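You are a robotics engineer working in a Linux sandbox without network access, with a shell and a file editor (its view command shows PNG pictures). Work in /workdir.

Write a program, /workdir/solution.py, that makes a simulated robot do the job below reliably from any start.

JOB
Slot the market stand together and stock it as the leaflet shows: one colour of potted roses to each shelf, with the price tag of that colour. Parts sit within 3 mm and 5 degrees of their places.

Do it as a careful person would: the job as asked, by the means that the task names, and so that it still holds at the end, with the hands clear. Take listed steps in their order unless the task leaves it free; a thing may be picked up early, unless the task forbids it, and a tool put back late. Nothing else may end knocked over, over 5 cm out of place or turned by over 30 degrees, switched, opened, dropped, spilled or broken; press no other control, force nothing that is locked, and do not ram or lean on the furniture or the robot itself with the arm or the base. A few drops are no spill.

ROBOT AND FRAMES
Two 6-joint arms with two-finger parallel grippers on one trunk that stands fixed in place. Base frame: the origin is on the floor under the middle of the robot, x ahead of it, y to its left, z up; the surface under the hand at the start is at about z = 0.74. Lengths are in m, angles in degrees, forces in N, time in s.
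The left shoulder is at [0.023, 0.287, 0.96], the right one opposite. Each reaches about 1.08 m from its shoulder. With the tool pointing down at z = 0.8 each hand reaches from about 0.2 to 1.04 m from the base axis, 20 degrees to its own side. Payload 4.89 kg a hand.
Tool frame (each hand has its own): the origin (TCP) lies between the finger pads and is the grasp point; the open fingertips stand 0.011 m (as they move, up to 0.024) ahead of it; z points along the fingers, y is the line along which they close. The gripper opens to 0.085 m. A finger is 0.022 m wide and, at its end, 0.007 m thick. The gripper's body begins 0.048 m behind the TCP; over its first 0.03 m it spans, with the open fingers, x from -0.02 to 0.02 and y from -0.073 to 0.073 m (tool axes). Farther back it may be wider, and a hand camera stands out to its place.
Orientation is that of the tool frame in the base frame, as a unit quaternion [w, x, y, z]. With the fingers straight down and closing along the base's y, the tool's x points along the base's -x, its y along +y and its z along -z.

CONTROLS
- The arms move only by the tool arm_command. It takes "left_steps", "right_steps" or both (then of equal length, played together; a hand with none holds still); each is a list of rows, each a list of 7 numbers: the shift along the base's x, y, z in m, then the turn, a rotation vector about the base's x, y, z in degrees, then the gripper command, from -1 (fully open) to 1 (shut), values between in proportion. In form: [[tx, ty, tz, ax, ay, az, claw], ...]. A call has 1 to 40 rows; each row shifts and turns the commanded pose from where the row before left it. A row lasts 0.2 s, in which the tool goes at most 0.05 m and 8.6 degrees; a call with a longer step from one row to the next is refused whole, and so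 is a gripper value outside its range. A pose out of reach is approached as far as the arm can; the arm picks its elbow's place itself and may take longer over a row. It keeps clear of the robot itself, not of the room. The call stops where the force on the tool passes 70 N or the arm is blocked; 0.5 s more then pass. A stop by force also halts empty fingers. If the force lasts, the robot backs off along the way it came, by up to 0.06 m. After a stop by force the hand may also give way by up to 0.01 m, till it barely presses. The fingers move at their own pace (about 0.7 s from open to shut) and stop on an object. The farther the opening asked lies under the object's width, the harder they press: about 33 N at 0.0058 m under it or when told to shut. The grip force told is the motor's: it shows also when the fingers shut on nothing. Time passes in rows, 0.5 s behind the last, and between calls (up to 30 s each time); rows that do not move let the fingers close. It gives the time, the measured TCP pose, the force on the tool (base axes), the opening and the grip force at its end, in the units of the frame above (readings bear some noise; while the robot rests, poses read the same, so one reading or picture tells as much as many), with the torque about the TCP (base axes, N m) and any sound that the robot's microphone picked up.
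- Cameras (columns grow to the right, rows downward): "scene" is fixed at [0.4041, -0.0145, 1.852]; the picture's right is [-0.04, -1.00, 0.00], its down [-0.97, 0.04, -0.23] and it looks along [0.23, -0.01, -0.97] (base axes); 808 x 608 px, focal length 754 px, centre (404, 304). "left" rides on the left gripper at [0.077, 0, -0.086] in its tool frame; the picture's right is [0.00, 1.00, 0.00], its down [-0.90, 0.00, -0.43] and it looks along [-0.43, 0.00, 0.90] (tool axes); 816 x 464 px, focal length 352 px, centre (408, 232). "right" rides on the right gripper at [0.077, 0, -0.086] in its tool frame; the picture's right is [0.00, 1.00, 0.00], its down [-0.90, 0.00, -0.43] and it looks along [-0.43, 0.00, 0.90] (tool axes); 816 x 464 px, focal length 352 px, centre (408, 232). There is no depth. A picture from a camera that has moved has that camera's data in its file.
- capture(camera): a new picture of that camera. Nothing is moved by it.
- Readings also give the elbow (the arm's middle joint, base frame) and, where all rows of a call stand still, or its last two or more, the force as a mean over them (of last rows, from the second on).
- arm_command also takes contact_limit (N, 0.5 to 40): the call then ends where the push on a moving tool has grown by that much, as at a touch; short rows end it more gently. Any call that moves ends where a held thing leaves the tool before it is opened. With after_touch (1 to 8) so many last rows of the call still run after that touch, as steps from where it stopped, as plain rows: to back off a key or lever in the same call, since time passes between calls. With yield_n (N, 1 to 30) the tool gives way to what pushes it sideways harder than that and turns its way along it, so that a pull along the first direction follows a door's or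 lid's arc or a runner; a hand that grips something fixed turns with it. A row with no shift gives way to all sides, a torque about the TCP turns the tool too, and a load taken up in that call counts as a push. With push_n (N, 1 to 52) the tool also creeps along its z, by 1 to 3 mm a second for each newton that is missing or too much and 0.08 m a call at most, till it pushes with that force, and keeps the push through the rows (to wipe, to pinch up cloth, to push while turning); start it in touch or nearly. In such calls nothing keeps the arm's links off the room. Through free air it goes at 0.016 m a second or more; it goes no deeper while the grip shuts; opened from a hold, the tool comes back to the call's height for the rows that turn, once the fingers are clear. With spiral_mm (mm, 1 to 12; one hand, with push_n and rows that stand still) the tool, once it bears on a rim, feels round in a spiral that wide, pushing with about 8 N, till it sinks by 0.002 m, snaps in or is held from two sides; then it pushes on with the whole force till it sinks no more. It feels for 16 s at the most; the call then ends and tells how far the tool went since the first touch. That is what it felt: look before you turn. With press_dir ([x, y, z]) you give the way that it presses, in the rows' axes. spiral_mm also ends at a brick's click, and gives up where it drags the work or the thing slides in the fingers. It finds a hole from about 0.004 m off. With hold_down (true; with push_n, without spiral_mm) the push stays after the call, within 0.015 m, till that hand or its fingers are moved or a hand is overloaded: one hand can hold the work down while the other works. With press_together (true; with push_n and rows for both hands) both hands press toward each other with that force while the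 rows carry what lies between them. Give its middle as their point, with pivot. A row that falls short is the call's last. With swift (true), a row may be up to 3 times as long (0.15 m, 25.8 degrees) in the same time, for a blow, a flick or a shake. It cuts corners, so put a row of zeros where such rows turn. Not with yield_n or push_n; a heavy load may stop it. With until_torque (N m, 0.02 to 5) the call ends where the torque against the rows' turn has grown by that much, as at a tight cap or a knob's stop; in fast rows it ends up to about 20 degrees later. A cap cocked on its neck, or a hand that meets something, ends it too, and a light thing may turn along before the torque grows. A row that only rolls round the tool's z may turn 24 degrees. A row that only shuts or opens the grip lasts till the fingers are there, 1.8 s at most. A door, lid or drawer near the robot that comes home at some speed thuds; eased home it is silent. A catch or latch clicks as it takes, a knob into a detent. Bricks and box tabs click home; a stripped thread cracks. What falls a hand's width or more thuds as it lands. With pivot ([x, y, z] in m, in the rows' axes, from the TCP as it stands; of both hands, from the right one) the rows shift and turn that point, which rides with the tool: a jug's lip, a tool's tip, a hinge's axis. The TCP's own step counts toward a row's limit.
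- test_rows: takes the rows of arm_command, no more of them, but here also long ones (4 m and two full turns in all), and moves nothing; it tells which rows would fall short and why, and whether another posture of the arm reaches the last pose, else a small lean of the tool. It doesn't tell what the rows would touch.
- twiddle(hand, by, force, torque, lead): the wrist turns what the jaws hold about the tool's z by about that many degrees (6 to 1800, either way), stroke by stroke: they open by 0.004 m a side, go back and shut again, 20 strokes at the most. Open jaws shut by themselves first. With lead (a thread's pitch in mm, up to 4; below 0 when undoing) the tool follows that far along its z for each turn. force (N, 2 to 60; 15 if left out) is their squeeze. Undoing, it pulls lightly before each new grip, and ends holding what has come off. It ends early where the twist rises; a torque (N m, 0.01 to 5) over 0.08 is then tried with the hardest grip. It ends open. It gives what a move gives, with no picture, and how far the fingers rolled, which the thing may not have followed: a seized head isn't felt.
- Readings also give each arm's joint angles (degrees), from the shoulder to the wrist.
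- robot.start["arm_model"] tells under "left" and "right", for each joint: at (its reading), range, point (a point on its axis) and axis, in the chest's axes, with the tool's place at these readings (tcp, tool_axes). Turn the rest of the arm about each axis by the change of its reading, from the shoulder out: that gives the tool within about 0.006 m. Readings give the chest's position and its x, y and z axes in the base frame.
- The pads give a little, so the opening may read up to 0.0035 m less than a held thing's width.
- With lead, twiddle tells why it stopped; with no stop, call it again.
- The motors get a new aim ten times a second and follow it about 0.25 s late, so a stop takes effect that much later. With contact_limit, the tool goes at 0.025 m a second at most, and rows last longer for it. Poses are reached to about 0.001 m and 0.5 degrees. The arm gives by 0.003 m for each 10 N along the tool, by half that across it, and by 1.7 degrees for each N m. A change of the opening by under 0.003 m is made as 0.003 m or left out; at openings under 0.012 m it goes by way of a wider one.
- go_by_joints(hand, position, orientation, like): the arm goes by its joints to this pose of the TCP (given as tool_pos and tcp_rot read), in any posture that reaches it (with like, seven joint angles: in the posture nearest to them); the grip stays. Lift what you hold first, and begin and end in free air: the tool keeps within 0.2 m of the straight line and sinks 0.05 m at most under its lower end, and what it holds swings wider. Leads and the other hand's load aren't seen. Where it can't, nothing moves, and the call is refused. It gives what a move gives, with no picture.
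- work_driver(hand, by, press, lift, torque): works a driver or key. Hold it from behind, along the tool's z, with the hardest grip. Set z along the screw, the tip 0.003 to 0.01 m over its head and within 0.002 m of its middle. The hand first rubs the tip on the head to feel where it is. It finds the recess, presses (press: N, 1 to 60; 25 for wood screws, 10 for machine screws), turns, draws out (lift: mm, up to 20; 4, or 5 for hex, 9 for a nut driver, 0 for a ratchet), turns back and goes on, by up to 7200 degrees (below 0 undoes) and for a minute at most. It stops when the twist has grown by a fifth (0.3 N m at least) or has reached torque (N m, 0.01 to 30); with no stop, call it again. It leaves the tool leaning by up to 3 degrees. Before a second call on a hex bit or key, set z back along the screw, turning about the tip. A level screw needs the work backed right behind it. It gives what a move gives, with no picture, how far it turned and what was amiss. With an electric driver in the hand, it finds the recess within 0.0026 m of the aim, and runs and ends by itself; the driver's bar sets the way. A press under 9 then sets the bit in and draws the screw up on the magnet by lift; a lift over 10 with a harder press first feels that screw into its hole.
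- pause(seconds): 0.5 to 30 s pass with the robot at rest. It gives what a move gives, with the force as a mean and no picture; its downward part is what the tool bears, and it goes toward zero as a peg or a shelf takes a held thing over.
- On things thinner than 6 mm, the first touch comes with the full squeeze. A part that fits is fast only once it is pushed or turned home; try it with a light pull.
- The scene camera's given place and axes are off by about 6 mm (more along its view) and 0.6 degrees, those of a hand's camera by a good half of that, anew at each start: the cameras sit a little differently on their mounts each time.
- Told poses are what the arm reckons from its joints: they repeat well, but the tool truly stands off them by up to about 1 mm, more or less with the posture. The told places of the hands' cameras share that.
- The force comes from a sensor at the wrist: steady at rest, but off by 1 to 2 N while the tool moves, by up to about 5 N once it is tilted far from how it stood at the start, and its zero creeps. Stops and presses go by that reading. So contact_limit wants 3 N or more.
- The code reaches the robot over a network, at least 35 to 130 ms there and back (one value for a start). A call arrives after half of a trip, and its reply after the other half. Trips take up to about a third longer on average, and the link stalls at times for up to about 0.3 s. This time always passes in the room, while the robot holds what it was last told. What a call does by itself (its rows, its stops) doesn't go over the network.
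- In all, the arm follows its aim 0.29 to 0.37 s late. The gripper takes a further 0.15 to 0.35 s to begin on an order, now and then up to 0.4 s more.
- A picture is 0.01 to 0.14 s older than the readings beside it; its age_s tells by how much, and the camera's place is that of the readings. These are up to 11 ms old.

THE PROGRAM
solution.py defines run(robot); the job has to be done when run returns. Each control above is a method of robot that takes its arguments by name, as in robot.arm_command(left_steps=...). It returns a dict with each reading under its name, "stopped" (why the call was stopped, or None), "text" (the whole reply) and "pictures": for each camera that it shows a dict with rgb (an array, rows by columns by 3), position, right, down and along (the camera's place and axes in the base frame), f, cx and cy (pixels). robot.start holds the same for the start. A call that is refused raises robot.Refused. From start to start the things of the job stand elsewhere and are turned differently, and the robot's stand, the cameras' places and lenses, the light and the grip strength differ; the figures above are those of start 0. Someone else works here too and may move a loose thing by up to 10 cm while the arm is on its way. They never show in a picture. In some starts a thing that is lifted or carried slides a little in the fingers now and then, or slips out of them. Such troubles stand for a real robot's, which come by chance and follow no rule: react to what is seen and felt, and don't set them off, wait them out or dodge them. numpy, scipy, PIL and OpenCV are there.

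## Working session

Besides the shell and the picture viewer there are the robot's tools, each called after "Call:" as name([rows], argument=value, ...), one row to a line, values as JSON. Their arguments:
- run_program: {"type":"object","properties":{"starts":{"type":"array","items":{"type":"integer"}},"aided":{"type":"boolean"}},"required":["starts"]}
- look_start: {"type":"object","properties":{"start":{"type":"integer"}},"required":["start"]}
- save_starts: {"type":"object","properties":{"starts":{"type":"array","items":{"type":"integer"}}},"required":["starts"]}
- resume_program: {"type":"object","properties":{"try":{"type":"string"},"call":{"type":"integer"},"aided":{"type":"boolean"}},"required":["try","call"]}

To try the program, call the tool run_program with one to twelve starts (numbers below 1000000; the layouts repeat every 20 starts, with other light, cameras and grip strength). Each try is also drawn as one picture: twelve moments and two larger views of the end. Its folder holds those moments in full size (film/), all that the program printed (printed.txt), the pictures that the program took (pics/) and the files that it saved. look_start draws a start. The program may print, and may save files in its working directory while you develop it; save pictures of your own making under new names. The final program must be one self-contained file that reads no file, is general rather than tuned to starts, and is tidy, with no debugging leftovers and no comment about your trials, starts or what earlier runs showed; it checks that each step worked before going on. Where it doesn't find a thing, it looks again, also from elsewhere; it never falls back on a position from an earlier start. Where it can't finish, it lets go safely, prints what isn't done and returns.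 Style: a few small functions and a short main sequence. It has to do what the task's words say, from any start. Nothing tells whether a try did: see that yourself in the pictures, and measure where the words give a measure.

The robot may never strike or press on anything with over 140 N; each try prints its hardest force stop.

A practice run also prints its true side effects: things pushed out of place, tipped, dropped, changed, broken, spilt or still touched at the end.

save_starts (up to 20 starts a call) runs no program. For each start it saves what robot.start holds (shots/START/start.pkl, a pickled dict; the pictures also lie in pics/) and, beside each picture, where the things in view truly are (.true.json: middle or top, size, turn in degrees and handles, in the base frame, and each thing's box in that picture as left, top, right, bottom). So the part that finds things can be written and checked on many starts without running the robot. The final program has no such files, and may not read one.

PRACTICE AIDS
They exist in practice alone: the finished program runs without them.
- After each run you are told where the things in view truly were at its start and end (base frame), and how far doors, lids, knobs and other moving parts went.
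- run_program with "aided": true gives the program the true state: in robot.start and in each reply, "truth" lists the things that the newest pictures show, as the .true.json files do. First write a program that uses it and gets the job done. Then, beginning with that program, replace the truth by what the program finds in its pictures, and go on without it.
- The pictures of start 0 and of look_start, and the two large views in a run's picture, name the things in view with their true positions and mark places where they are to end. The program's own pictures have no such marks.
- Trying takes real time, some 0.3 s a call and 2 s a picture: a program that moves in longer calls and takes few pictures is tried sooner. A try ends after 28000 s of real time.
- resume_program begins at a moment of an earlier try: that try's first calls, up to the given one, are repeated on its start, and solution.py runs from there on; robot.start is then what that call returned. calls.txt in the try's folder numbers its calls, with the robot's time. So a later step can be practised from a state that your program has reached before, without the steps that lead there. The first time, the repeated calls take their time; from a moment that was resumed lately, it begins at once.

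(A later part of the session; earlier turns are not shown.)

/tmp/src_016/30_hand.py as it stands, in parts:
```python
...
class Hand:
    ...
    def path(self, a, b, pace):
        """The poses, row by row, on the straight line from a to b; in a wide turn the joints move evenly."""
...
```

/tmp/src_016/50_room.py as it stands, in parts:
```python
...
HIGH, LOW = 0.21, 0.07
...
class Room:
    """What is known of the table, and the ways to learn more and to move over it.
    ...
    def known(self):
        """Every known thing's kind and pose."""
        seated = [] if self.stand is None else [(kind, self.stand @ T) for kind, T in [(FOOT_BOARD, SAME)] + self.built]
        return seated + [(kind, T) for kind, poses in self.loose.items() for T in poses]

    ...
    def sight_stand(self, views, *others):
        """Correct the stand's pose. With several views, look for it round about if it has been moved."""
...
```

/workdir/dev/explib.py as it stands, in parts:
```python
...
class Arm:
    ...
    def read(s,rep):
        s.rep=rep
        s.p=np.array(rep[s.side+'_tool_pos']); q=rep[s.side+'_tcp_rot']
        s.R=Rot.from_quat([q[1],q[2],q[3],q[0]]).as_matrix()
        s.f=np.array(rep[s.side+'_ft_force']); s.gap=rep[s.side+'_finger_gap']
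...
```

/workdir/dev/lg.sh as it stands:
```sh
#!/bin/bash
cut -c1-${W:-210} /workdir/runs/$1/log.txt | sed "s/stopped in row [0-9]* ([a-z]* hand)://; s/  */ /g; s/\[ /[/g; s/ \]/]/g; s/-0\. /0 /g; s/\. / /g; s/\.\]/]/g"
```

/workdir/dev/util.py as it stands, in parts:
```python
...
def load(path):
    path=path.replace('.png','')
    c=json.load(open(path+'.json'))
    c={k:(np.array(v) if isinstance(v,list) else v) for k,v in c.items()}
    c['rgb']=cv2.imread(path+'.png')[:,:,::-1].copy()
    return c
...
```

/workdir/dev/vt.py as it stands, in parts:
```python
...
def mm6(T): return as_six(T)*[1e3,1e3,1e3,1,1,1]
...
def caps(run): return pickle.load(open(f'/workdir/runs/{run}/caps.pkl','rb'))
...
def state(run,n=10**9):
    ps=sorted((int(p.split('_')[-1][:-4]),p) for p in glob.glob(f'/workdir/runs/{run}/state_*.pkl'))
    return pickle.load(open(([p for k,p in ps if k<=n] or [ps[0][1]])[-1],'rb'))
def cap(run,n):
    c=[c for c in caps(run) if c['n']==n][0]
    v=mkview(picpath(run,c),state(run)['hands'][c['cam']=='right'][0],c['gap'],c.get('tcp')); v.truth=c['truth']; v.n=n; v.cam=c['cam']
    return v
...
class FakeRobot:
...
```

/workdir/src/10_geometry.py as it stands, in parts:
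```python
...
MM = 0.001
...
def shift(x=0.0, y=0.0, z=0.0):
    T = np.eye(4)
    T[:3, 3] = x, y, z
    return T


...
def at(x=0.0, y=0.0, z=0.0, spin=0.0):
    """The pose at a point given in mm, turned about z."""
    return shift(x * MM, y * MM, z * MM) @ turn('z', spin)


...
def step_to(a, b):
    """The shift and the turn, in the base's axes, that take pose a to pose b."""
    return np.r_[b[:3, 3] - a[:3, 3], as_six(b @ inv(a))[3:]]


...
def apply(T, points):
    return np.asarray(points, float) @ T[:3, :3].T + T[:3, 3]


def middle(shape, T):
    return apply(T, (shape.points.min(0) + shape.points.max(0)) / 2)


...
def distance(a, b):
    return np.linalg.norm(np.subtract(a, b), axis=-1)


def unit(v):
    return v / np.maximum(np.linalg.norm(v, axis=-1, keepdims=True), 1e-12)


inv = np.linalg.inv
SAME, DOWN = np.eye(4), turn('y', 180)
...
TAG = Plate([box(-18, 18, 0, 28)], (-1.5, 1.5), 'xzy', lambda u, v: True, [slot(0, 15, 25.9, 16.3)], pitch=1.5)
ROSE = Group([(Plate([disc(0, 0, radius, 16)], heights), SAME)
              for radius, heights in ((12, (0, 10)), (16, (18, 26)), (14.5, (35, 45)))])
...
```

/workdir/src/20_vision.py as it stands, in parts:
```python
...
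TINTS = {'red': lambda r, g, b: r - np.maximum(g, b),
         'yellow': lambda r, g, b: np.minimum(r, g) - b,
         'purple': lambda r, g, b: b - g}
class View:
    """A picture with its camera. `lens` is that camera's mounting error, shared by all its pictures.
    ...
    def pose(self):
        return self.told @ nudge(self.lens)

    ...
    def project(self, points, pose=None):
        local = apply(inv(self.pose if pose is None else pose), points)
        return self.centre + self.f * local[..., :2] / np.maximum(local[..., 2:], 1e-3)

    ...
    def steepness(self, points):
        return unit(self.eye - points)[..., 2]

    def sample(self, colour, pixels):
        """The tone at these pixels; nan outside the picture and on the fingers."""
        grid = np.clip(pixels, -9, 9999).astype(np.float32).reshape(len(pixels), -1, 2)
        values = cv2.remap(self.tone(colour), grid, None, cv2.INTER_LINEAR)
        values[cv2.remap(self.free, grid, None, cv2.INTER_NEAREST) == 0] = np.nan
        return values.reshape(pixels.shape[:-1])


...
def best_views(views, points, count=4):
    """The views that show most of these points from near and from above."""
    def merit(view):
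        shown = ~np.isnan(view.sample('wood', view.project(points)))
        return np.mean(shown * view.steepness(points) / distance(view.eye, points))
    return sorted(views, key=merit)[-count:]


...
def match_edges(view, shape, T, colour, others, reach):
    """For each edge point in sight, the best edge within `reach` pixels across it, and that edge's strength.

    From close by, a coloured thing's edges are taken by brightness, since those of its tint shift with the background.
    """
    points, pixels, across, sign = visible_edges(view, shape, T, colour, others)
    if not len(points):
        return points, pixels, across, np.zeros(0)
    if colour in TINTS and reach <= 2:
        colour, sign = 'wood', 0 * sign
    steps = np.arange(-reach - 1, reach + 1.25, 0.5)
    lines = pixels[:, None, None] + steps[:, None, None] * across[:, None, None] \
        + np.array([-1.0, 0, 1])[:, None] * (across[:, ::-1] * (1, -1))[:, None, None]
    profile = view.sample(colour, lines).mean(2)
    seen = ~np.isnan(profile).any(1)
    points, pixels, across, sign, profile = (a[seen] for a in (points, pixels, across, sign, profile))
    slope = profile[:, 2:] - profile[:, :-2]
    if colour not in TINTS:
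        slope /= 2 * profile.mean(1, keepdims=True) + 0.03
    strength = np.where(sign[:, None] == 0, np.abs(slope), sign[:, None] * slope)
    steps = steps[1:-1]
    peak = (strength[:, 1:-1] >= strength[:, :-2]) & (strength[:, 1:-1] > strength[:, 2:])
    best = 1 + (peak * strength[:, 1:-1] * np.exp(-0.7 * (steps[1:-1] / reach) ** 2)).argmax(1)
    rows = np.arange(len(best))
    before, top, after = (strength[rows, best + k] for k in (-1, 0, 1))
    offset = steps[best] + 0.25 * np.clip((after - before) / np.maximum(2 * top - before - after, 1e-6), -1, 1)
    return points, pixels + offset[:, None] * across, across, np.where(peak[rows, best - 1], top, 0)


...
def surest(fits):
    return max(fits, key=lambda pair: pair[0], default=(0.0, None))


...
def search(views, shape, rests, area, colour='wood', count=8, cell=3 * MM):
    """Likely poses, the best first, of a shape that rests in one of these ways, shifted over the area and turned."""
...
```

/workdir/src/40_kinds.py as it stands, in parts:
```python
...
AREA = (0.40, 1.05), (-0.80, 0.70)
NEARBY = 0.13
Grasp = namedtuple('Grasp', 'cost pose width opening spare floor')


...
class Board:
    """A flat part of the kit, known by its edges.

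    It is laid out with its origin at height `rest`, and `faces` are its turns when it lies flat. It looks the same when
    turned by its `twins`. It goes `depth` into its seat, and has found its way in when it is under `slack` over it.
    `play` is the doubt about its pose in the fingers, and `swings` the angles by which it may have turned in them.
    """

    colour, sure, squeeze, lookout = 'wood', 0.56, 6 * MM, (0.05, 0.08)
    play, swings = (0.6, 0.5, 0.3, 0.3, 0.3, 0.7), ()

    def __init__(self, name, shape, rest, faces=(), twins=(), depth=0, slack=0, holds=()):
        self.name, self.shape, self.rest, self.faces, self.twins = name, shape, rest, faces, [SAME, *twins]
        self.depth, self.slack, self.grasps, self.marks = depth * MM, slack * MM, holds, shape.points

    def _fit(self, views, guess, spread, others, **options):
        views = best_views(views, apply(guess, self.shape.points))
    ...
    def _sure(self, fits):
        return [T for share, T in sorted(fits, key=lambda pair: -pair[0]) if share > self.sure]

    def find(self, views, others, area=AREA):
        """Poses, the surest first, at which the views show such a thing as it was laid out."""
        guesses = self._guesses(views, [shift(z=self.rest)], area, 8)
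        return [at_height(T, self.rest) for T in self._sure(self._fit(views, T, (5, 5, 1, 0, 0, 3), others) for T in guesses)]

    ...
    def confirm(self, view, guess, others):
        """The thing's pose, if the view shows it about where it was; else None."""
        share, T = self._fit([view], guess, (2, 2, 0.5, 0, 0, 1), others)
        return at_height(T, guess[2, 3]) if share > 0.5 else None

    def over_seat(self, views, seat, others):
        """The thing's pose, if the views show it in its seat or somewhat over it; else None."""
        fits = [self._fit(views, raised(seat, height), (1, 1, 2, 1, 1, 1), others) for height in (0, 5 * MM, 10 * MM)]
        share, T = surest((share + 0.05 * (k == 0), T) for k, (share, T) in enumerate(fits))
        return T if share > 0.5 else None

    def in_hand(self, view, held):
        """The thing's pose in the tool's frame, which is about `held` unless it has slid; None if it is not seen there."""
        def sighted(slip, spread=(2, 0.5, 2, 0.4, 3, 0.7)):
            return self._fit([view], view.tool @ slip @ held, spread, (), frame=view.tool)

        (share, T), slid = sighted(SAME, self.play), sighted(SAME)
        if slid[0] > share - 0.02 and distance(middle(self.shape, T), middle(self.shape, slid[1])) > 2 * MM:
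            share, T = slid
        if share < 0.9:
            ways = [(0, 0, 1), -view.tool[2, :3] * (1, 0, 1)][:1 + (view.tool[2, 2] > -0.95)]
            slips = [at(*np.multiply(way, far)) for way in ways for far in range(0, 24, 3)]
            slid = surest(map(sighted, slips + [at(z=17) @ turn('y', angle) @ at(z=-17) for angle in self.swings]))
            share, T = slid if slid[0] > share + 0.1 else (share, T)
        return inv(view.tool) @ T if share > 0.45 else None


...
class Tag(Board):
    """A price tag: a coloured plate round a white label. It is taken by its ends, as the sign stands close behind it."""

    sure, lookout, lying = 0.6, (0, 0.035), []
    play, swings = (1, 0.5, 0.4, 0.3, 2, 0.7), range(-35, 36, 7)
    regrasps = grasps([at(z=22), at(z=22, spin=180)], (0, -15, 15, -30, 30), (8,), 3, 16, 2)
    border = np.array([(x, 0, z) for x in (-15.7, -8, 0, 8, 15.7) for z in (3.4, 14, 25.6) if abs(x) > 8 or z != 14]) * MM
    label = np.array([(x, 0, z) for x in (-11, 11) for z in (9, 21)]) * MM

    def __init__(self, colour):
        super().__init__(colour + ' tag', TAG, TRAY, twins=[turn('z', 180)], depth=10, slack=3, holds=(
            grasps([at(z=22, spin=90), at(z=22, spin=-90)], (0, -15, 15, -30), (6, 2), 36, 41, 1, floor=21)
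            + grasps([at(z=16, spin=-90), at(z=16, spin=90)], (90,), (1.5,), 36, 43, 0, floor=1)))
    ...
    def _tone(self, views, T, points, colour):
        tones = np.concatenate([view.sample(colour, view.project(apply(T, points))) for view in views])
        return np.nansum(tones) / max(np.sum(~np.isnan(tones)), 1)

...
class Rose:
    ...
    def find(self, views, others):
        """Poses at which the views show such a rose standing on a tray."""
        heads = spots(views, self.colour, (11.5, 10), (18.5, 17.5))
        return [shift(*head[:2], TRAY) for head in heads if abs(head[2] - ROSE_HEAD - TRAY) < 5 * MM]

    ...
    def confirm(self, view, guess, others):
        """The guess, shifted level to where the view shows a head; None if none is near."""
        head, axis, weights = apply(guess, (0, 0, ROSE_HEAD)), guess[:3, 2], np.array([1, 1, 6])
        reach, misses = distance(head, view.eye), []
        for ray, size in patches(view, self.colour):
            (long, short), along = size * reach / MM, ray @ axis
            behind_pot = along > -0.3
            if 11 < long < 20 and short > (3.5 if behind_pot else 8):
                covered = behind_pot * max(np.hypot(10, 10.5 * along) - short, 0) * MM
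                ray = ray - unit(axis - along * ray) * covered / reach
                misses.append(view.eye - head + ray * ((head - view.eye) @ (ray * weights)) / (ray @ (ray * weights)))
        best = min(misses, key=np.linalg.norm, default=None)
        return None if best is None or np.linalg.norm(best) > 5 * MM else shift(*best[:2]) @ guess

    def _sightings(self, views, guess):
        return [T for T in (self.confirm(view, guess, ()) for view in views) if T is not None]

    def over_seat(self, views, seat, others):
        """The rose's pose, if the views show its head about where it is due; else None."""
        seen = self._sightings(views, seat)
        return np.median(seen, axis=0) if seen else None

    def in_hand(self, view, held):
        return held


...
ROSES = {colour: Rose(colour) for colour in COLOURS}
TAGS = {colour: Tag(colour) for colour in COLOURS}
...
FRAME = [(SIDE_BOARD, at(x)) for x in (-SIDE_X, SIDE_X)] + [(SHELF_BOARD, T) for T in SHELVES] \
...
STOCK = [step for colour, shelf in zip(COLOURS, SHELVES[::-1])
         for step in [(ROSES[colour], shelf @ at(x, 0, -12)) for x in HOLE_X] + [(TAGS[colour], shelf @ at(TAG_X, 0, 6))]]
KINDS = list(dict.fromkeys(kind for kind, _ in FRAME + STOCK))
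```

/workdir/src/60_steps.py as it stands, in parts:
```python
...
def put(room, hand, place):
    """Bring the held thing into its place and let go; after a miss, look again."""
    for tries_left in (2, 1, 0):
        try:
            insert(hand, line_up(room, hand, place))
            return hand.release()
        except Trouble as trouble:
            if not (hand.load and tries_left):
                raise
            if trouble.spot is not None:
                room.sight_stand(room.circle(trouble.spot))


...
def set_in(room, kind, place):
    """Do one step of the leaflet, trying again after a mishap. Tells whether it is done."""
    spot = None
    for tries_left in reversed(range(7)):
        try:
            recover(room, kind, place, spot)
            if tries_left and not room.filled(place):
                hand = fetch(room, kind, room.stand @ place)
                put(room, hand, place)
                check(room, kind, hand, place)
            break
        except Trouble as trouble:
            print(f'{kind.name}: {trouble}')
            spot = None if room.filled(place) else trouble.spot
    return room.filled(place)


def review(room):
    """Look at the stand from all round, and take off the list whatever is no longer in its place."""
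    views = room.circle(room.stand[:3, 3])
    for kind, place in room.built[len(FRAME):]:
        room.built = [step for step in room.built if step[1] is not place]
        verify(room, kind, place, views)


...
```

```bash
cd /workdir; cat > dev/t23.py <<'E'
"""rose confirm bias (along the level view direction) for head heights; tags in_hand/over_seat/confirm"""
exec(open('/workdir/dev/vt.py').read())
import re
res={}
for r in sorted(glob.glob('/workdir/runs/016_start*')):
    run=os.path.basename(r)
    for l in open(r+'/log.txt'):
        m=re.match(r'\[(\d+) \d+\]\s+confirm (\w+) rose \[',l)
        if not m: continue
        try: v=cap(run,int(m[1]))
        except IndexError: continue
        tr=[t['centre'] for t in (v.truth or []) if 'rose' in t['name']]
        for c in tr:
            T=shift(*c)@at(z=-24)
            if abs(c[2]-0.782)>0.001 and c[2]<0.79: continue
            px=v.project(c)
            if abs(px[0]-408)>30 or distance(c,v.eye)>0.2: continue
            d=unit((np.array(c)-v.eye)*(1,1,0)); ang=np.degrees(np.arccos(v.steepness(np.array(c))))
            row=[]
            for ROSE_HEAD in (0.036,0.037,0.038):
                S=ROSES[m[2]].confirm(v,T,()); row.append(np.nan if S is None else (S-T)[:3,3]@d*1e3)
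            res.setdefault((m[2],int(ang//20*20)),[]).append(row)
for k in sorted(res): a=np.array(res[k]); print(k,len(a),np.isnan(a[:,0]).sum(),np.nanmedian(a,0).round(2),np.nanstd(a[:,0]).round(2))
E
python3 dev/t23.py; cat > dev/t24.py <<'E'
exec(open('/workdir/dev/vt.py').read())
D=pickle.load(open('/tmp/tagviews.pkl','rb'))
def mk(d):
    v=View.__new__(View); v.__dict__=dict(d); v.rgb=v.rgb.astype(np.float32); v.tones={}; return v
_f=Tag._fit; Q=[]
def _fit(s,*a,**k): r=_f(s,*a,**k); Q.append(r[0]); return r
Tag._fit=_fit
out={}
for run,n,col,mode,g,d,stand in D:
    v=mk(d); kind=TAGS[col]; Q.clear()
    if mode=='in_hand':
        gr=min(kind.grasps,key=lambda q:np.abs(mm6(q.pose@DOWN)-g).sum()); held=inv(gr.pose)
        H=kind.in_hand(v,held); s=f'{len(Q)} q{Q[0]:.2f} '+str(None if H is None else (step_to(held,H)*[1e3,1e3,1e3,1,1,1]).round(1)[[0,2,4]])
    elif mode=='over_seat':
        G=stand@[T for k,T in STOCK if k is kind][0]; S=kind.over_seat([v],G,()); s=f'q{max(Q):.2f} '+('None' if S is None else '%.1f'%(1e3*distance(apply(S,kind.marks),apply(G,kind.marks)).max()))
    else: continue
    out.setdefault((mode,run[9:]),[]).append(f'{n}{col[0]} {s}')
for k in sorted(out): print(*k,' | '.join(out[k]))
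E
python3 dev/t24.py
```

```text
('purple', 0) 7 5 [0.66 0.55 0.44] 0.15
('purple', 20) 43 0 [1.29 0.84 0.23] 0.51
('purple', 40) 1 0 [ 1.46  0.5  -0.45] 0.0
('red', 0) 5 3 [0.48 0.39 0.31] 0.26
('red', 20) 71 1 [1.01 0.55 0.06] 0.54
('red', 40) 21 20 [ 0.24 -0.93 -2.09] 0.0
('yellow', 20) 67 2 [1.04 0.55 0.05] 0.64
('yellow', 40) 33 31 [-0.28 -1.43 -2.58] 0.44
in_hand 21 168p 2 q1.00 [ 0.6 -0.4 -0.3] | 273r 2 q0.99 [ 1.4  0.  -0.2] | 321y 21 q0.85 [-0.2  0.  -0.9]
in_hand 22 172p 2 q0.97 [ 0.4  0.5 -1.7] | 220r 2 q1.00 [ 1.2  0.6 -1.9] | 272y 2 q0.97 [ 0.5  0.3 -1.1]
in_hand 24 186p 2 q0.93 [ 1.   0.1 -0.7] | 245r 2 q1.00 [ 1.9  0.2 -0.7] | 302y 2 q1.00 [ 1.8  0.3 -0.5]
in_hand 28 168p 2 q1.00 [ 0.8  0.2 -0.9] | 216r 2 q1.00 [ 0.7  0.5 -1.5] | 273y 2 q0.96 [ 0.1  0.2 -1.3]
in_hand 31 173p 2 q1.00 [ 1.1  0.2 -0.8] | 223r 2 q0.99 [ 0.2  2.3 -0. ] | 277y 2 q0.96 [ 0.9  0.3 -1.1]
in_hand 32 154p 2 q1.00 [ 0.4  0.3 -1.2] | 205r 2 q0.97 [ 1.8  0.5 -0.6] | 258y 2 q1.00 [-0.1  0.3 -1.4]
in_hand 33 213p 2 q0.99 [ 1.1  0.5 -1. ] | 261r 2 q0.97 [ 0.1  0.3 -1.7] | 320y 2 q0.96 [ 0.6 -0.  -0.8]
in_hand 34 187p 2 q1.00 [ 1.1  0.  -0.7] | 235r 2 q0.94 [ 1.4  0.2 -0.3] | 283y 2 q1.00 [-0.6 -0.  -1.2]
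in_hand 35 164p 2 q1.00 [ 1.5  0.2 -0.1] | 166p 2 q1.00 [1.5 0.2 0. ] | 228r 2 q0.92 [ 1.   0.4 -0.8] | 278y 2 q0.97 [ 0.8  0.1 -0.8] | 298y 21 q0.89 [ 1.8 -0.2  2.4]
in_hand 37 401p 2 q1.00 [-0.3 -0.1 -1.1] | 452r 2 q0.97 [ 0.5 -0.  -0.7] | 502y 2 q0.94 [ 1.2  0.1 -0.1]
in_hand 38 366p 2 q0.97 [-0.1  0.4 -1. ] | 427r 2 q0.94 [ 1.8  0.6 -1.3] | 480y 2 q0.97 [ 1.   0.5 -1.3] | 500y 2 q0.96 [2.3 0.1 3. ] | 520y 2 q1.00 [ 3.  -0.2  5.3]
in_hand 39 172p 2 q1.00 [ 1.1  0.3 -1.1] | 222r 2 q0.96 [ 0.5  0.4 -1.1] | 270y 2 q1.00 [-0.4  0.3 -1.5]
over_seat 21 183p q0.62 2.9 | 192p q0.62 3.6 | 279r q1.00 0.6 | 332y q0.98 0.5 | 343r q0.98 0.5 | 343y q0.80 0.5 | 353r q0.98 0.7 | 353y q0.79 0.3
over_seat 22 178p q1.00 1.0 | 230r q0.97 0.5 | 278y q0.99 0.3 | 289p q0.89 1.2 | 289r q0.99 0.9 | 289y q0.75 1.6
over_seat 24 203p q0.75 0.8 | 251r q0.85 0.3 | 310y q0.81 0.6 | 321p q0.00 None | 321r q0.98 0.7 | 321y q0.71 0.4
over_seat 28 174p q0.91 0.8 | 222r q0.00 None | 231r q0.24 None | 279y q0.91 0.6 | 290p q0.70 3.6 | 290y q0.66 1.5 | 300p q0.77 0.6 | 300y q0.70 1.5
over_seat 31 181p q0.97 0.4 | 235r q0.99 0.8 | 283y q0.95 0.2 | 294p q0.98 0.6 | 294r q0.85 0.7 | 294y q0.90 9.1
over_seat 32 163p q1.00 1.1 | 216r q1.00 1.3 | 270y q0.98 0.7 | 281p q0.99 1.2 | 281r q0.85 1.1 | 281y q0.65 0.5
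over_seat 33 219p q0.96 1.2 | 267r q1.00 0.8 | 326y q0.95 0.7 | 337p q0.97 0.9 | 337r q0.86 1.0 | 337y q0.62 0.5
over_seat 34 193p q0.97 0.1 | 241r q1.00 0.4 | 289y q0.97 0.7 | 300p q0.95 0.6 | 300r q0.86 0.2 | 300y q0.88 4.5
over_seat 35 175p q0.81 0.6 | 186p q0.96 0.7 | 236r q1.00 0.8 | 306y q0.91 0.3 | 317p q0.93 0.5 | 317r q0.80 0.8 | 317y q0.64 5.0
over_seat 37 410p q1.00 0.6 | 460r q1.00 0.8 | 508y q0.90 0.4 | 519p q0.98 0.4 | 519r q0.75 0.4 | 519y q0.78 4.4 | 716p q0.97 0.5 | 716r q0.76 0.5 | 716y q0.85 4.8
over_seat 38 374p q0.93 1.1 | 385p q0.98 1.3 | 438r q1.00 1.4 | 529y q0.87 0.5 | 540p q0.96 1.3 | 540r q0.88 1.4 | 540y q0.74 0.8 | 737p q0.98 1.1 | 737r q0.89 1.3 | 737y q0.80 1.1
over_seat 39 180p q1.00 0.7 | 228r q1.00 0.8 | 276y q0.99 0.6 | 287p q0.96 0.8 | 287r q0.90 0.9 | 287y q0.88 4.5
```

```bash
cd /workdir; python3 - <<'E'
def sub(f,a,b):
    s=open(f).read(); assert s.count(a)==1,(f,a,s.count(a)); open(f,'w').write(s.replace(a,b))
f='src/40_kinds.py'
sub(f,'''        head, axis, weights = apply(guess, (0, 0, ROSE_HEAD)), guess[:3, 2], np.array([1, 1, 6])
        reach, misses = distance(head, view.eye), []
''','''        axis, weights, misses = guess[:3, 2], np.array([1, 1, 6]), []
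        from_above = axis @ unit(view.eye - guess[:3, 3]) > 0.8  # the petals' rim, which is higher, then gives the outline
        head = apply(guess, (0, 0, ROSE_HEAD + 2 * MM * from_above))
        reach = distance(head, view.eye)
''')
E
cat >> dev/vt.py <<'E'
def mkroom(run,n):
    room=Room(FakeRobot(int(run.split('start')[1]))); st=state(run,n); kinds={k.name:k for k in KINDS}
    room.stand=st['stand']; room.built=[(FRAME+STOCK)[i] for i in st['built']]; room.loose={kinds[n]:v for n,v in st['loose'].items()}
    room.vacant={ROSE:st['vacant'][0],TAG:st['vacant'][1]}; room.snags=st['snags']; room.headroom=LOW
    for h,(lens,claw,bound,aim,ch) in zip(room.hands,st['hands']):
        h.lens[:]=lens; h.claw=claw; h.bound=bound; h.aim=aim; h.chain.__dict__.update(ch)
    return room
E
cat > dev/t25.py <<'E'
"""replay the first review of each run"""
exec(open('/workdir/dev/vt.py').read())
import re
_f=Tag._fit; Q=[]
def _fit(s,*a,**k): r=_f(s,*a,**k); Q.append(r[0]); return r
Tag._fit=_fit
for r in sorted(glob.glob(f'/workdir/runs/{sys.argv[1]}*')):
    run=os.path.basename(r); t=open(r+'/log.txt').read()
    m=re.search(r'\[(\d+) \d+\] ===== review.*?\[(\d+) \d+\]\s+stand',t,re.S)
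    if not m: continue
    room=mkroom(run,int(m[1])); vs=[cap(run,c['n']) for c in caps(run) if int(m[1])<c['n']<=int(m[2])]
    room.sight_stand(vs); s=''
    for kind,place in STOCK:
        Q.clear(); G=room.stand@place; oth=[(k.shape,room.stand@T) for k,T in room.built if T is not place]
        S=kind.over_seat(vs,G,oth); miss='None' if S is None else '%.1f'%(1e3*distance(apply(S,kind.marks),apply(G,kind.marks)).max())
        s+=f' [q{max(Q):.2f} {miss}]' if Q else f' {len(kind._sightings(vs,G))}:{miss}'
    print(run[9:],len(vs),s)
E
python3 dev/t25.py 016
```

```text
21 5  1:0.9 3:2.0 2:1.3 [q0.35 None] 5:1.2 4:0.7 2:1.0 [q0.94 0.7] 5:0.5 5:1.0 3:1.0 [q0.75 0.5]
22 5  3:0.6 4:0.8 4:0.9 [q0.91 0.4] 4:0.9 4:0.9 2:0.6 [q0.94 0.5] 5:0.9 5:1.3 3:1.5 [q0.81 0.7]
24 5  2:1.2 3:1.1 3:0.9 [q0.86 0.5] 5:0.8 4:1.3 2:1.0 [q0.90 0.8] 5:0.7 5:0.8 4:1.6 [q0.70 0.6]
28 5  2:2.5 4:0.3 4:0.5 [q0.94 0.9] 5:0.4 4:0.8 4:0.7 [q0.00 None] 5:0.6 5:0.2 4:0.8 [q0.72 1.2]
31 5  4:1.0 5:0.7 5:1.4 [q0.94 0.6] 4:0.7 5:1.0 4:0.3 [q0.91 0.4] 5:1.3 5:1.1 4:0.9 [q0.91 0.5]
32 5  3:1.2 5:0.6 5:0.5 [q0.90 0.7] 4:1.0 5:0.8 4:0.9 [q0.93 0.7] 5:0.8 5:0.5 4:0.5 [q0.87 0.8]
33 5  4:0.7 5:0.5 4:1.2 [q0.90 0.9] 4:1.1 5:0.7 4:0.1 [q0.94 1.2] 5:0.3 5:1.0 4:0.9 [q0.79 1.1]
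34 5  3:1.9 5:0.2 4:0.4 [q0.93 0.9] 4:0.6 5:0.3 4:0.7 [q0.93 0.6] 5:0.5 5:0.7 4:0.4 [q0.84 1.0]
35 5  3:1.0 5:0.5 5:0.6 [q0.86 0.4] 4:0.6 5:1.1 4:0.8 [q0.93 0.6] 4:1.4 5:1.1 4:0.7 [q0.80 0.4]
37 5  3:0.9 5:0.6 0:None [q0.94 0.5] 4:1.5 5:1.7 4:0.8 [q0.91 0.2] 5:0.7 5:0.7 5:1.0 [q0.84 0.3]
38 5  4:0.3 5:0.2 0:None [q0.90 1.2] 4:1.0 5:1.1 4:0.4 [q0.93 1.2] 5:1.4 5:0.9 4:0.9 [q0.84 1.2]
39 5  3:1.2 5:0.3 5:0.9 [q0.90 0.7] 4:0.7 5:1.2 4:0.5 [q0.96 0.6] 5:0.4 5:1.0 4:0.4 [q0.90 0.8]
```

```bash
cd /workdir; cat > dev/t26.py <<'E'
"""tags and roses in take_stock on the first views, vs the state after exploring"""
exec(open('/workdir/dev/vt.py').read())
import re
_f=Tag._fit; Q=[]
def _fit(s,*a,**k): r=_f(s,*a,**k); Q.append(r[0]); return r
Tag._fit=_fit
for r in sorted(glob.glob(f'/workdir/runs/{sys.argv[1]}*')):
    run=os.path.basename(r); t=open(r+'/log.txt').read()
    n=int(re.search(r'\[(\d+) \d+\] stock',t)[1]); room=mkroom(run,0); vs=[cap(run,c['n']) for c in caps(run) if c['n']<=n]; s=''
    for k in TAGS.values():
        old=room.loose[k]; room.loose[k]=[]; Q.clear(); F=k.find(vs,[(a.shape,T) for a,T in room.known() if a.shape is not TAG]); room.loose[k]=old
        s+=f' {k.colour[0]} {np.sort(Q)[::-1][:4].round(2)} {[round(1e3*distance(T[:3,3],old[0][:3,3]).item(),1) for T in F]}'
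    for k in ROSES.values(): s+=f' {len(k.find(vs,()))}'
    print(run[9:],s, re.search(r'stock.*(LACKS.*)',t)[1])
E
python3 dev/t26.py 016
```

```text
21  p [0.83 0.45 0.43 0.34] [0.1] r [0.98 0.52 0.49 0.4 ] [0.2] y [0.9  0.66 0.49 0.43] [0.2, 545.3] 3 3 2 LACKS ['yellow rose']
22  p [0.96 0.4  0.37 0.35] [0.2] r [0.95 0.49 0.33 0.22] [0.3] y [0.89 0.44 0.26 0.22] [0.2] 3 3 1 LACKS ['yellow rose']
24  p [0.75 0.43 0.39 0.29] [0.6] r [0.9  0.38 0.32 0.28] [0.4] y [0.79 0.5  0.32 0.27] [0.5] 3 3 2 LACKS ['yellow rose']
28  p [0.75 0.28 0.25 0.  ] [0.3] r [0.92 0.43 0.36 0.26] [0.2] y [0.83 0.38 0.34 0.29] [0.2] 2 3 3 LACKS ['purple rose']
31  p [0.78 0.4  0.37 0.29] [0.8] r [0.78 0.33 0.25 0.21] [0.2] y [0.74 0.5  0.46 0.32] [0.1] 3 2 3 LACKS ['red rose']
32  p [0.88 0.39 0.33 0.18] [0.2] r [1.   0.54 0.4  0.36] [0.2] y [0.87 0.37 0.36 0.35] [0.1] 3 3 3 LACKS []
33  p [0.78 0.47 0.44 0.34] [0.3] r [0.92 0.41 0.34 0.31] [0.2] y [0.73 0.26 0.25 0.  ] [0.2] 3 2 2 LACKS ['red rose', 'yellow rose']
34  p [0.82 0.5  0.39 0.3 ] [0.2] r [0.76 0.43 0.42 0.42] [0.1] y [0.7  0.56 0.44 0.  ] [0.4] 3 3 1 LACKS ['yellow rose']
35  p [0.91 0.35 0.35 0.19] [0.2] r [0.96 0.37 0.29 0.27] [0.3] y [0.8  0.33 0.3  0.2 ] [0.1] 3 3 2 LACKS ['yellow rose']
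37  p [0.84 0.39 0.   0.  ] [0.8] r [0.86 0.55 0.42 0.  ] [0.2] y [0.74 0.51 0.41 0.32] [1.4] 1 2 2 LACKS ['purple rose', 'red rose', 'yellow rose']
38  p [0.91 0.48 0.4  0.35] [0.2] r [0.94 0.41 0.36 0.32] [0.3] y [0.81 0.42 0.39 0.32] [0.3] 2 3 3 LACKS ['purple rose']
39  p [0.83 0.49 0.29 0.  ] [0.1] r [0.85 0.42 0.33 0.32] [0.1] y [0.69 0.45 0.37 0.26] [0.3] 1 3 2 LACKS ['purple rose', 'yellow rose']
```

```bash
cd /workdir; cat > dev/t27.py <<'E'
exec(open('/workdir/dev/vt.py').read())
import re
_f=Tag._fit; Q=[]
def _fit(s,views,*a,**k):
    r=_f(s,views,*a,**k); vs=best_views(views,apply(r[1],s.border)); Q.append((r[0],s._tone(vs,r[1],s.border,s.colour),s._tone(vs,r[1],s.label,s.colour),r[1])); return r
Tag._fit=_fit
A={}
for r in sorted(glob.glob(f'/workdir/runs/{sys.argv[1]}*')):
    run=os.path.basename(r); t=open(r+'/log.txt').read()
    n=int(re.search(r'\[(\d+) \d+\] stock',t)[1]); room=mkroom(run,0); vs=[cap(run,c['n']) for c in caps(run) if c['n']<=n]
    for k in TAGS.values():
        old=room.loose[k]; Q.clear(); F=k.find(vs,[(a.shape,T) for a,T in room.known() if a.shape is not TAG])
        for q,b,l,T in Q:
            if q>0.42: A.setdefault((k.colour,bool(distance(T[:3,3],old[0][:3,3])<0.003)),[]).append('%.2f/%.2f/%.2f'%(q,b,l)+('' if distance(T[:3,3],old[0][:3,3])<0.003 else '@%d'%(1e3*distance(T[:3,3],old[0][:3,3]))))
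for k in sorted(A): print(k,*A[k])
E
python3 dev/t27.py 016
```

```text
('purple', False) 0.45/0.46/0.56@194 0.43/0.34/0.39@208 0.43/0.45/0.45@146 0.47/0.40/0.43@159 0.44/0.25/0.22@232 0.50/0.45/0.46@166 0.48/0.27/0.41@233 0.49/0.27/0.28@197
('purple', True) 0.83/0.34/0.18 0.96/0.37/0.10 0.75/0.28/0.22 0.75/0.31/0.19 0.78/0.22/0.03 0.88/0.28/0.05 0.78/0.30/0.14 0.82/0.35/0.20 0.91/0.36/0.09 0.84/0.22/0.09 0.91/0.32/0.06 0.83/0.27/0.20
('red', False) 0.49/0.45/0.52@243 0.52/0.52/0.49@185 0.49/0.32/0.34@240 0.43/0.51/0.50@100 0.54/0.51/0.53@142 0.43/0.51/0.56@104 0.42/0.39/0.34@220 0.42/0.50/0.53@145 0.55/0.58/0.57@148 0.42/0.47/0.49@184
('red', True) 0.98/0.47/0.20 0.95/0.44/0.22 0.90/0.36/0.28 0.92/0.38/0.24 0.78/0.45/0.33 1.00/0.45/0.22 0.92/0.40/0.32 0.76/0.37/0.30 0.96/0.37/0.20 0.86/0.47/0.40 0.94/0.42/0.23 0.85/0.46/0.38
('yellow', False) 0.66/0.22/0.17@545 0.49/0.38/0.44@108 0.43/0.34/0.40@149 0.44/0.29/0.32@201 0.50/0.44/0.48@67 0.50/0.38/0.38@277 0.46/0.33/0.41@152 0.44/0.35/0.39@238 0.56/0.42/0.54@101 0.51/0.38/0.39@77 0.45/0.30/0.30@84
('yellow', True) 0.90/0.43/0.23 0.89/0.37/0.22 0.79/0.33/0.30 0.83/0.36/0.26 0.74/0.41/0.34 0.87/0.42/0.26 0.73/0.37/0.32 0.70/0.35/0.32 0.80/0.36/0.24 0.74/0.38/0.33 0.81/0.38/0.25 0.69/0.39/0.35
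```

```bash
cd /workdir; python3 - <<'E'
def sub(f,a,b):
    s=open(f).read(); assert s.count(a)==1,(f,a,s.count(a)); open(f,'w').write(s.replace(a,b))
f='src/20_vision.py'
sub(f,'''    if colour in TINTS and reach <= 2:
        colour, sign = 'wood', 0 * sign
''','''    due = np.ones(len(points), bool)
    if colour in TINTS and reach <= 2:
        outer, inner = (view.sample(colour, pixels + way * across) for way in (-1.5, 1.5))
        due, colour, sign = sign * (inner - outer) > 0.02, 'wood', 0 * sign
''')
sub(f,'''    points, pixels, across, sign, profile = (a[seen] for a in (points, pixels, across, sign, profile))
''','''    points, pixels, across, sign, due, profile = (a[seen] for a in (points, pixels, across, sign, due, profile))
''')
sub(f,'np.where(peak[rows, best - 1], top, 0)','np.where(peak[rows, best - 1] & due, top, 0)')
E
python3 dev/t27.py 016 | sed -E 's#/[0-9.]+/[0-9.]+##g'; python3 dev/t25.py 016 | grep -o "\[[^]]*\]" | tr '\n' ' '; python3 dev/t24.py | cut -c1-150
```

```text
('purple', True) 0.78 0.94 0.63 0.68 0.74 0.88 0.76 0.77 0.85 0.76 0.87 0.74
('red', True) 0.97 0.92 0.78 0.87 0.76 0.99 0.83 0.71 0.91 0.76 0.92 0.80
('yellow', False) 0.43@108 0.45@101
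('yellow', True) 0.89 0.85 0.71 0.74 0.71 0.87 0.68 0.64 0.76 0.64 0.78 0.65
[q0.19 None] [q0.88 0.7] [q0.71 0.5] [q0.88 0.4] [q0.87 0.5] [q0.75 0.7] [q0.81 0.6] [q0.86 0.8] [q0.61 0.5] [q0.85 1.0] [q0.00 None] [q0.65 1.3] [q0.88 0.5] [q0.89 0.4] [q0.89 0.5] [q0.86 0.7] [q0.89 0.6] [q0.86 0.8] [q0.80 0.9] [q0.89 1.1] [q0.78 1.1] [q0.85 0.7] [q0.88 0.6] [q0.84 1.0] [q0.82 0.4] [q0.88 0.6] [q0.78 0.4] [q0.87 0.5] [q0.86 0.2] [q0.82 0.3] [q0.87 1.3] [q0.87 1.2] [q0.81 1.2] [q0.84 0.7] [q0.92 0.6] [q0.85 0.8] in_hand 21 168p 2 q1.00 [ 0.6 -0.4 -0.3] | 273r 2 q0.99 [ 1.4  0.  -0.2] | 321y 21 q0.85 [-0.2  0.  -0.9]
in_hand 22 172p 2 q0.97 [ 0.4  0.5 -1.7] | 220r 2 q1.00 [ 1.2  0.6 -1.9] | 272y 2 q0.97 [ 0.5  0.3 -1.1]
in_hand 24 186p 2 q0.93 [ 1.   0.1 -0.7] | 245r 2 q1.00 [ 1.9  0.2 -0.7] | 302y 2 q1.00 [ 1.8  0.3 -0.5]
in_hand 28 168p 2 q1.00 [ 0.8  0.2 -0.9] | 216r 2 q1.00 [ 0.7  0.5 -1.5] | 273y 2 q0.96 [ 0.1  0.2 -1.3]
in_hand 31 173p 2 q1.00 [ 1.1  0.2 -0.8] | 223r 2 q0.99 [ 0.2  2.3 -0. ] | 277y 2 q0.96 [ 0.9  0.3 -1.1]
in_hand 32 154p 2 q1.00 [ 0.4  0.3 -1.2] | 205r 2 q0.97 [ 1.8  0.5 -0.6] | 258y 2 q1.00 [-0.1  0.3 -1.4]
in_hand 33 213p 2 q0.99 [ 1.1  0.5 -1. ] | 261r 2 q0.97 [ 0.1  0.3 -1.7] | 320y 2 q0.96 [ 0.6 -0.  -0.8]
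in_hand 34 187p 2 q1.00 [ 1.1  0.  -0.7] | 235r 2 q0.94 [ 1.4  0.2 -0.3] | 283y 2 q1.00 [-0.6 -0.  -1.2]
in_hand 35 164p 2 q1.00 [ 1.5  0.2 -0.1] | 166p 2 q1.00 [1.5 0.2 0. ] | 228r 2 q0.92 [ 1.   0.4 -0.8] | 278y 2 q0.97 [ 0.8  0.1 -0.8] | 298y 21 q0.89 
in_hand 37 401p 2 q1.00 [-0.3 -0.1 -1.1] | 452r 2 q0.97 [ 0.5 -0.  -0.7] | 502y 2 q0.94 [ 1.2  0.1 -0.1]
in_hand 38 366p 2 q0.97 [-0.1  0.4 -1. ] | 427r 2 q0.94 [ 1.8  0.6 -1.3] | 480y 2 q0.97 [ 1.   0.5 -1.3] | 500y 2 q0.96 [2.3 0.1 3. ] | 520y 2 q1.00 [
in_hand 39 172p 2 q1.00 [ 1.1  0.3 -1.1] | 222r 2 q0.96 [ 0.5  0.4 -1.1] | 270y 2 q1.00 [-0.4  0.3 -1.5]
over_seat 21 183p q0.50 2.9 | 192p q0.62 3.6 | 279r q1.00 0.6 | 332y q0.98 0.5 | 343r q0.96 0.5 | 343y q0.80 0.5 | 353r q0.96 0.7 | 353y q0.78 0.4
over_seat 22 178p q1.00 1.0 | 230r q0.97 0.5 | 278y q0.99 0.3 | 289p q0.84 1.2 | 289r q0.95 1.0 | 289y q0.73 1.6
over_seat 24 203p q0.75 0.8 | 251r q0.85 0.3 | 310y q0.81 0.6 | 321p q0.00 None | 321r q0.98 0.7 | 321y q0.70 0.4
over_seat 28 174p q0.91 0.8 | 222r q0.00 None | 231r q0.09 None | 279y q0.91 0.6 | 290p q0.53 0.8 | 290y q0.64 1.5 | 300p q0.53 0.8 | 300y q0.68 1.5
over_seat 31 181p q0.97 0.4 | 235r q0.99 0.8 | 283y q0.95 0.2 | 294p q0.95 0.7 | 294r q0.81 0.7 | 294y q0.65 9.4
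over_seat 32 163p q1.00 1.1 | 216r q1.00 1.3 | 270y q0.98 0.7 | 281p q0.99 1.1 | 281r q0.83 1.1 | 281y q0.48 0.5
over_seat 33 219p q0.96 1.2 | 267r q1.00 0.8 | 326y q0.95 0.7 | 337p q0.95 0.7 | 337r q0.85 1.0 | 337y q0.47 0.4
over_seat 34 193p q0.97 0.1 | 241r q1.00 0.4 | 289y q0.97 0.7 | 300p q0.93 0.6 | 300r q0.85 0.2 | 300y q0.88 9.7
over_seat 35 175p q0.58 0.7 | 186p q0.96 0.7 | 236r q1.00 0.8 | 306y q0.91 0.3 | 317p q0.92 0.6 | 317r q0.81 0.8 | 317y q0.62 0.2
over_seat 37 410p q1.00 0.6 | 460r q1.00 0.8 | 508y q0.90 0.4 | 519p q0.98 0.5 | 519r q0.70 0.2 | 519y q0.74 5.0 | 716p q0.96 0.5 | 716r q0.74 0.3 | 7
over_seat 38 374p q0.93 1.1 | 385p q0.98 1.3 | 438r q1.00 1.4 | 529y q0.87 0.5 | 540p q0.94 1.3 | 540r q0.83 1.4 | 540y q0.48 0.8 | 737p q0.98 1.1 | 7
over_seat 39 180p q1.00 0.7 | 228r q1.00 0.8 | 276y q0.99 0.6 | 287p q0.94 0.8 | 287r q0.86 0.9 | 287y q0.84 0.3
```

```bash
cd /workdir; python3 - <<'E'
def sub(f,a,b):
    s=open(f).read(); assert s.count(a)==1,(f,a,s.count(a)); open(f,'w').write(s.replace(a,b))
f='src/40_kinds.py'
sub(f,"    sure, lookout, lying = 0.6, (0, 0.035), []\n","    lookout, lying = (0, 0.035), []\n")
sub(f,"""        share, T = surest((share + 0.05 * (k == 0), T) for k, (share, T) in enumerate(fits))
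        return T if share > 0.5 else None""","""        return next(iter(self._sure((share + 0.05 * (k == 0), T) for k, (share, T) in enumerate(fits))), None)""")
sub(f,"    colour, sure, squeeze, lookout = 'wood', 0.56, 6 * MM, (0.05, 0.08)","    colour, squeeze, lookout = 'wood', 6 * MM, (0.05, 0.08)")
sub(f,"if share > self.sure]","if share > SURE]")
sub(f,"NEARBY = 0.13\n","NEARBY = 0.13\nSURE = 0.56\n")
E
W=130 dev/lg.sh 016_start31 | awk -F'[][ ]' '$2>=223 && $2<=227'; cat > dev/t28.py <<'E'
exec(open('/workdir/dev/vt.py').read())
import re
kinds={k.name:k for k in KINDS}
_f=Board._fit; Q=[]
def _fit(s,*a,**k): r=_f(s,*a,**k); Q.append(r); return r
Board._fit=_fit
for r in sorted(glob.glob(f'/workdir/runs/{sys.argv[1]}*')):
    run=os.path.basename(r); g=None; s=''
    for l in open(r+'/log.txt'):
        if ' plan ' in l and 'grasp' in l: g=np.array(l.split('grasp [')[1].split(']')[0].split(),float)
        m=re.match(r'\[(\d+) \d+\]\s+in_hand (side|shelf|sign) \[([^\]]*)',l)
        if m:
            kind=kinds[m[2]]; v=cap(run,int(m[1])); Q.clear()
            gr=min(kind.grasps,key=lambda q:np.abs(mm6(q.pose@DOWN)-g).sum()); held=inv(gr.pose); H=kind.in_hand(v,held)
            d=lambda T:(1e3*(middle(kind.shape,inv(v.tool)@T)-middle(kind.shape,held)))
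            s+=f' | {m[2][:3]} {Q[0][0]:.2f} {d(Q[0][1])[2]:.1f} {Q[1][0]:.2f} {d(Q[1][1])[2]:.1f}'+('*'+str(d(v.tool@H).round(1)) if np.abs(v.tool@H-Q[0][1]).max()>1e-6 else '')
        m=re.match(r'\[(\d+) \d+\]\s+inserted (side|shelf|sign) calls \d+ \[([^\]]*)',l)
        if m: s+=' I'+m[3].split()[2]
    print(run[9:],s)
E
python3 dev/t28.py 016
```

```text
[223 466] capture right
[223 466] in_hand red tag [1.9 0.1 0.7 0 -0.2 0]
[223 466] stand 1 q0.79 [0.06 -0.39 0.01]
[224 469] r 9 CL5 e [-0.8 -0.9 14 0.1 -0.2 0.4] F [0.3 0.5 0] gap 36.0 
[225 470] r 6 CL4 e [-0.9 -0.7 12.3 0.1 -0.1 0.4] F [0 0.3 -0.2] gap 36.0 TOUCH
[226 472] r 6 e [0 0.1 12.6 -0.3 0 -0.2] F [-0.8 0.6 4.2] gap 36.0 
[227 474] r 6 e [1.3 -0.2 12.6 -0.3 0 -0.2] F [-0.1 0.8 3.7] gap 36.0 
21  | sid 0.83 -0.1 0.82 -0.2 I0.1 | sid 0.86 -0.2 0.89 -2.1 I0.1 | she 0.76 1.7 0.76 1.9 I-0.6 | she 0.81 1.9 0.81 2.1 I0.7 | she 0.79 2.1 0.80 2.3 I0.5 | sig 1.00 0.0 1.00 -0.3 I0.3
22  | sid 0.79 0.0 0.78 -0.0 I-0.2 | sid 0.80 0.2 0.79 0.3 I-0.3 | she 0.82 0.3 0.82 0.4 I0.2 | she 0.81 0.7 0.81 0.8 I0.5 | she 0.51 3.2 0.76 4.3*[0.1 0.5 4.3] I0.8 | sig 1.00 -0.0 1.00 0.1 I-0.2
24  | sid 0.79 -0.2 0.79 -0.9 I0.1 | sid 0.74 0.0 0.75 0.0 I0.3 | she 0.72 0.2 0.72 0.2 I0.5 | she 0.76 1.3 0.76 1.4 I0.6 | she 0.80 1.1 0.81 1.2 I0.4 | sig 1.00 0.0 1.00 0.2 I-0.2
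28  | sid 0.72 -0.0 0.72 0.1 I-0.3 | sid 0.82 -0.1 0.82 -0.6 I-0.6 | she 0.74 1.2 0.75 1.3 I-0.3 | she 0.73 1.4 0.74 1.6 I-0.3 | she 0.77 0.5 0.76 0.5 I-0.4 | sig 0.95 -0.1 0.96 0.2 I-0.1
31  | sid 0.83 -0.3 0.85 -0.4 I0.1 | sid 0.86 0.1 0.87 0.3 I-0. | she 0.80 1.3 0.80 1.4 I-0.8 | she 0.83 0.7 0.83 0.8 I-0.5 | she 0.77 3.2 0.79 3.5 I-0.9 | sig 0.92 0.1 0.98 0.8 I-0.9
32  | sid 0.77 -0.3 0.80 -0.7 I-0.2 | sid 0.89 -0.1 0.88 0.2 I-0.4 | she 0.83 1.2 0.83 1.3 I-0.5 | she 0.87 0.5 0.87 0.5 I-0.1 | she 0.85 -0.3 0.85 -0.3 I-0.2 | sig 0.90 -0.0 0.90 0.0 I0.2
33  | sid 0.76 0.2 0.80 0.1 I0.1 | sid 0.80 -0.0 0.80 0.1 I0.1 | she 0.79 1.6 0.79 1.7 | she 0.35 2.0 0.77 4.4*[-0.3 -0.1  4.4] I1.6 | she 0.80 1.2 0.80 1.3 I-0.6 | she 0.79 0.7 0.80 0.8 I-0.2 | sig 1.00 -0.1 0.98 -0.3 I-0.1
34  | sid 0.77 -0.2 0.76 -1.0 I0.1 | sid 0.83 -0.1 0.87 -0.6 I0.1 | she 0.81 0.7 0.81 0.7 I0. | she 0.86 2.1 0.86 2.3 I-0.8 | she 0.86 1.1 0.86 1.1 I-0.8 | sig 0.95 -0.0 0.95 -0.4 I-0.6
35  | sid 0.73 0.1 0.74 1.0 I-0.1 | sid 0.78 0.0 0.82 0.8 I0.1 | she 0.79 1.4 0.79 1.6 I0.3 | she 0.84 1.0 0.83 1.1 I-0.5 | she 0.85 2.1 0.84 2.2 I-0.6 | sig 0.90 0.0 0.87 -0.1 I-0.1
37  | sid 0.78 -0.1 0.80 -0.8 I-0. | sid 0.82 -0.1 0.81 -0.6 I0.2 | she 0.79 -0.6 0.79 -0.6 I0.5 | she 0.85 -0.7 0.85 -0.7 I0.7 | she 0.87 -0.1 0.87 -0.1 | she 0.85 -0.1 0.85 -0.1 I0.8 | sig 1.00 0.0 1.00 0.1 I-0.1
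38  | sid 0.78 0.0 0.79 0.5 I0. | sid 0.83 0.1 0.82 -0.7 I-0.2 | she 0.81 1.0 0.81 1.1 I-0. | she 0.85 0.6 0.85 0.6 I-0.3 | she 0.84 1.8 0.86 1.9 I1.4 | sig 0.98 0.0 0.98 0.2 I-0.
39  | sid 0.81 -0.2 0.81 -0.4 I0.4 | sid 0.82 0.2 0.81 0.5 I0.3 | she 0.78 -0.2 0.78 -0.2 I0.2 | she 0.83 -0.4 0.83 -0.5 I0.2 | she 0.82 0.7 0.82 0.8 I0.3 | sig 0.97 0.0 0.97 0.0 I0.
```

```bash
cd /workdir; python3 - <<'E'
def sub(f,a,b):
    s=open(f).read(); assert s.count(a)==1,(f,a,s.count(a)); open(f,'w').write(s.replace(a,b))
f='src/40_kinds.py'
sub(f,"distance(middle(self.shape, T), middle(self.shape, slid[1])) > 2 * MM:","middle(self.shape, slid[1])[2] < middle(self.shape, T)[2] - 2 * MM:")
f='src/60_steps.py'
sub(f,"reversed(range(7))","reversed(range(6))")
sub(f,"    for tries_left in (2, 1, 0):","    for tries_left in reversed(range(4)):")
E
dev/build.sh dev/trace.py; python3 -c "import solution"; python3 dev/t14.py 1 17 18 2>&1 | cut -c1-200 | tail -8
```

```text
1 yaw 8 ssR1 ssR3 ssL0 ssL0 ssL0 ssL0 prR0 prR1 prR2 ptR5 rrR0 rrR1 rrR1 rtR5 yrR0 yrR1 yellow rose: seen ytR4 maxT 2.7
17 yaw -87 ssR0 ssR0 ssL0 ssL0 ssL0 ssL0 prR0 prR1 prR1 ptR3 rrR0 rrR1 rrR1 rtR3 yrR0 yrR3* yellow rose: seen ytR3 maxT 1.8
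18 yaw -90 ssR0 ssR0 ssL0 ssL1 ssL2 ssL2 prR0 prR1 prR1 ptR1 ->up ptR3 rrR0 rrR1 rrR5* ->ly rrR6* rtR3 yrR0 yrR1 yellow rose: seen ytR3 maxT 28.3
```

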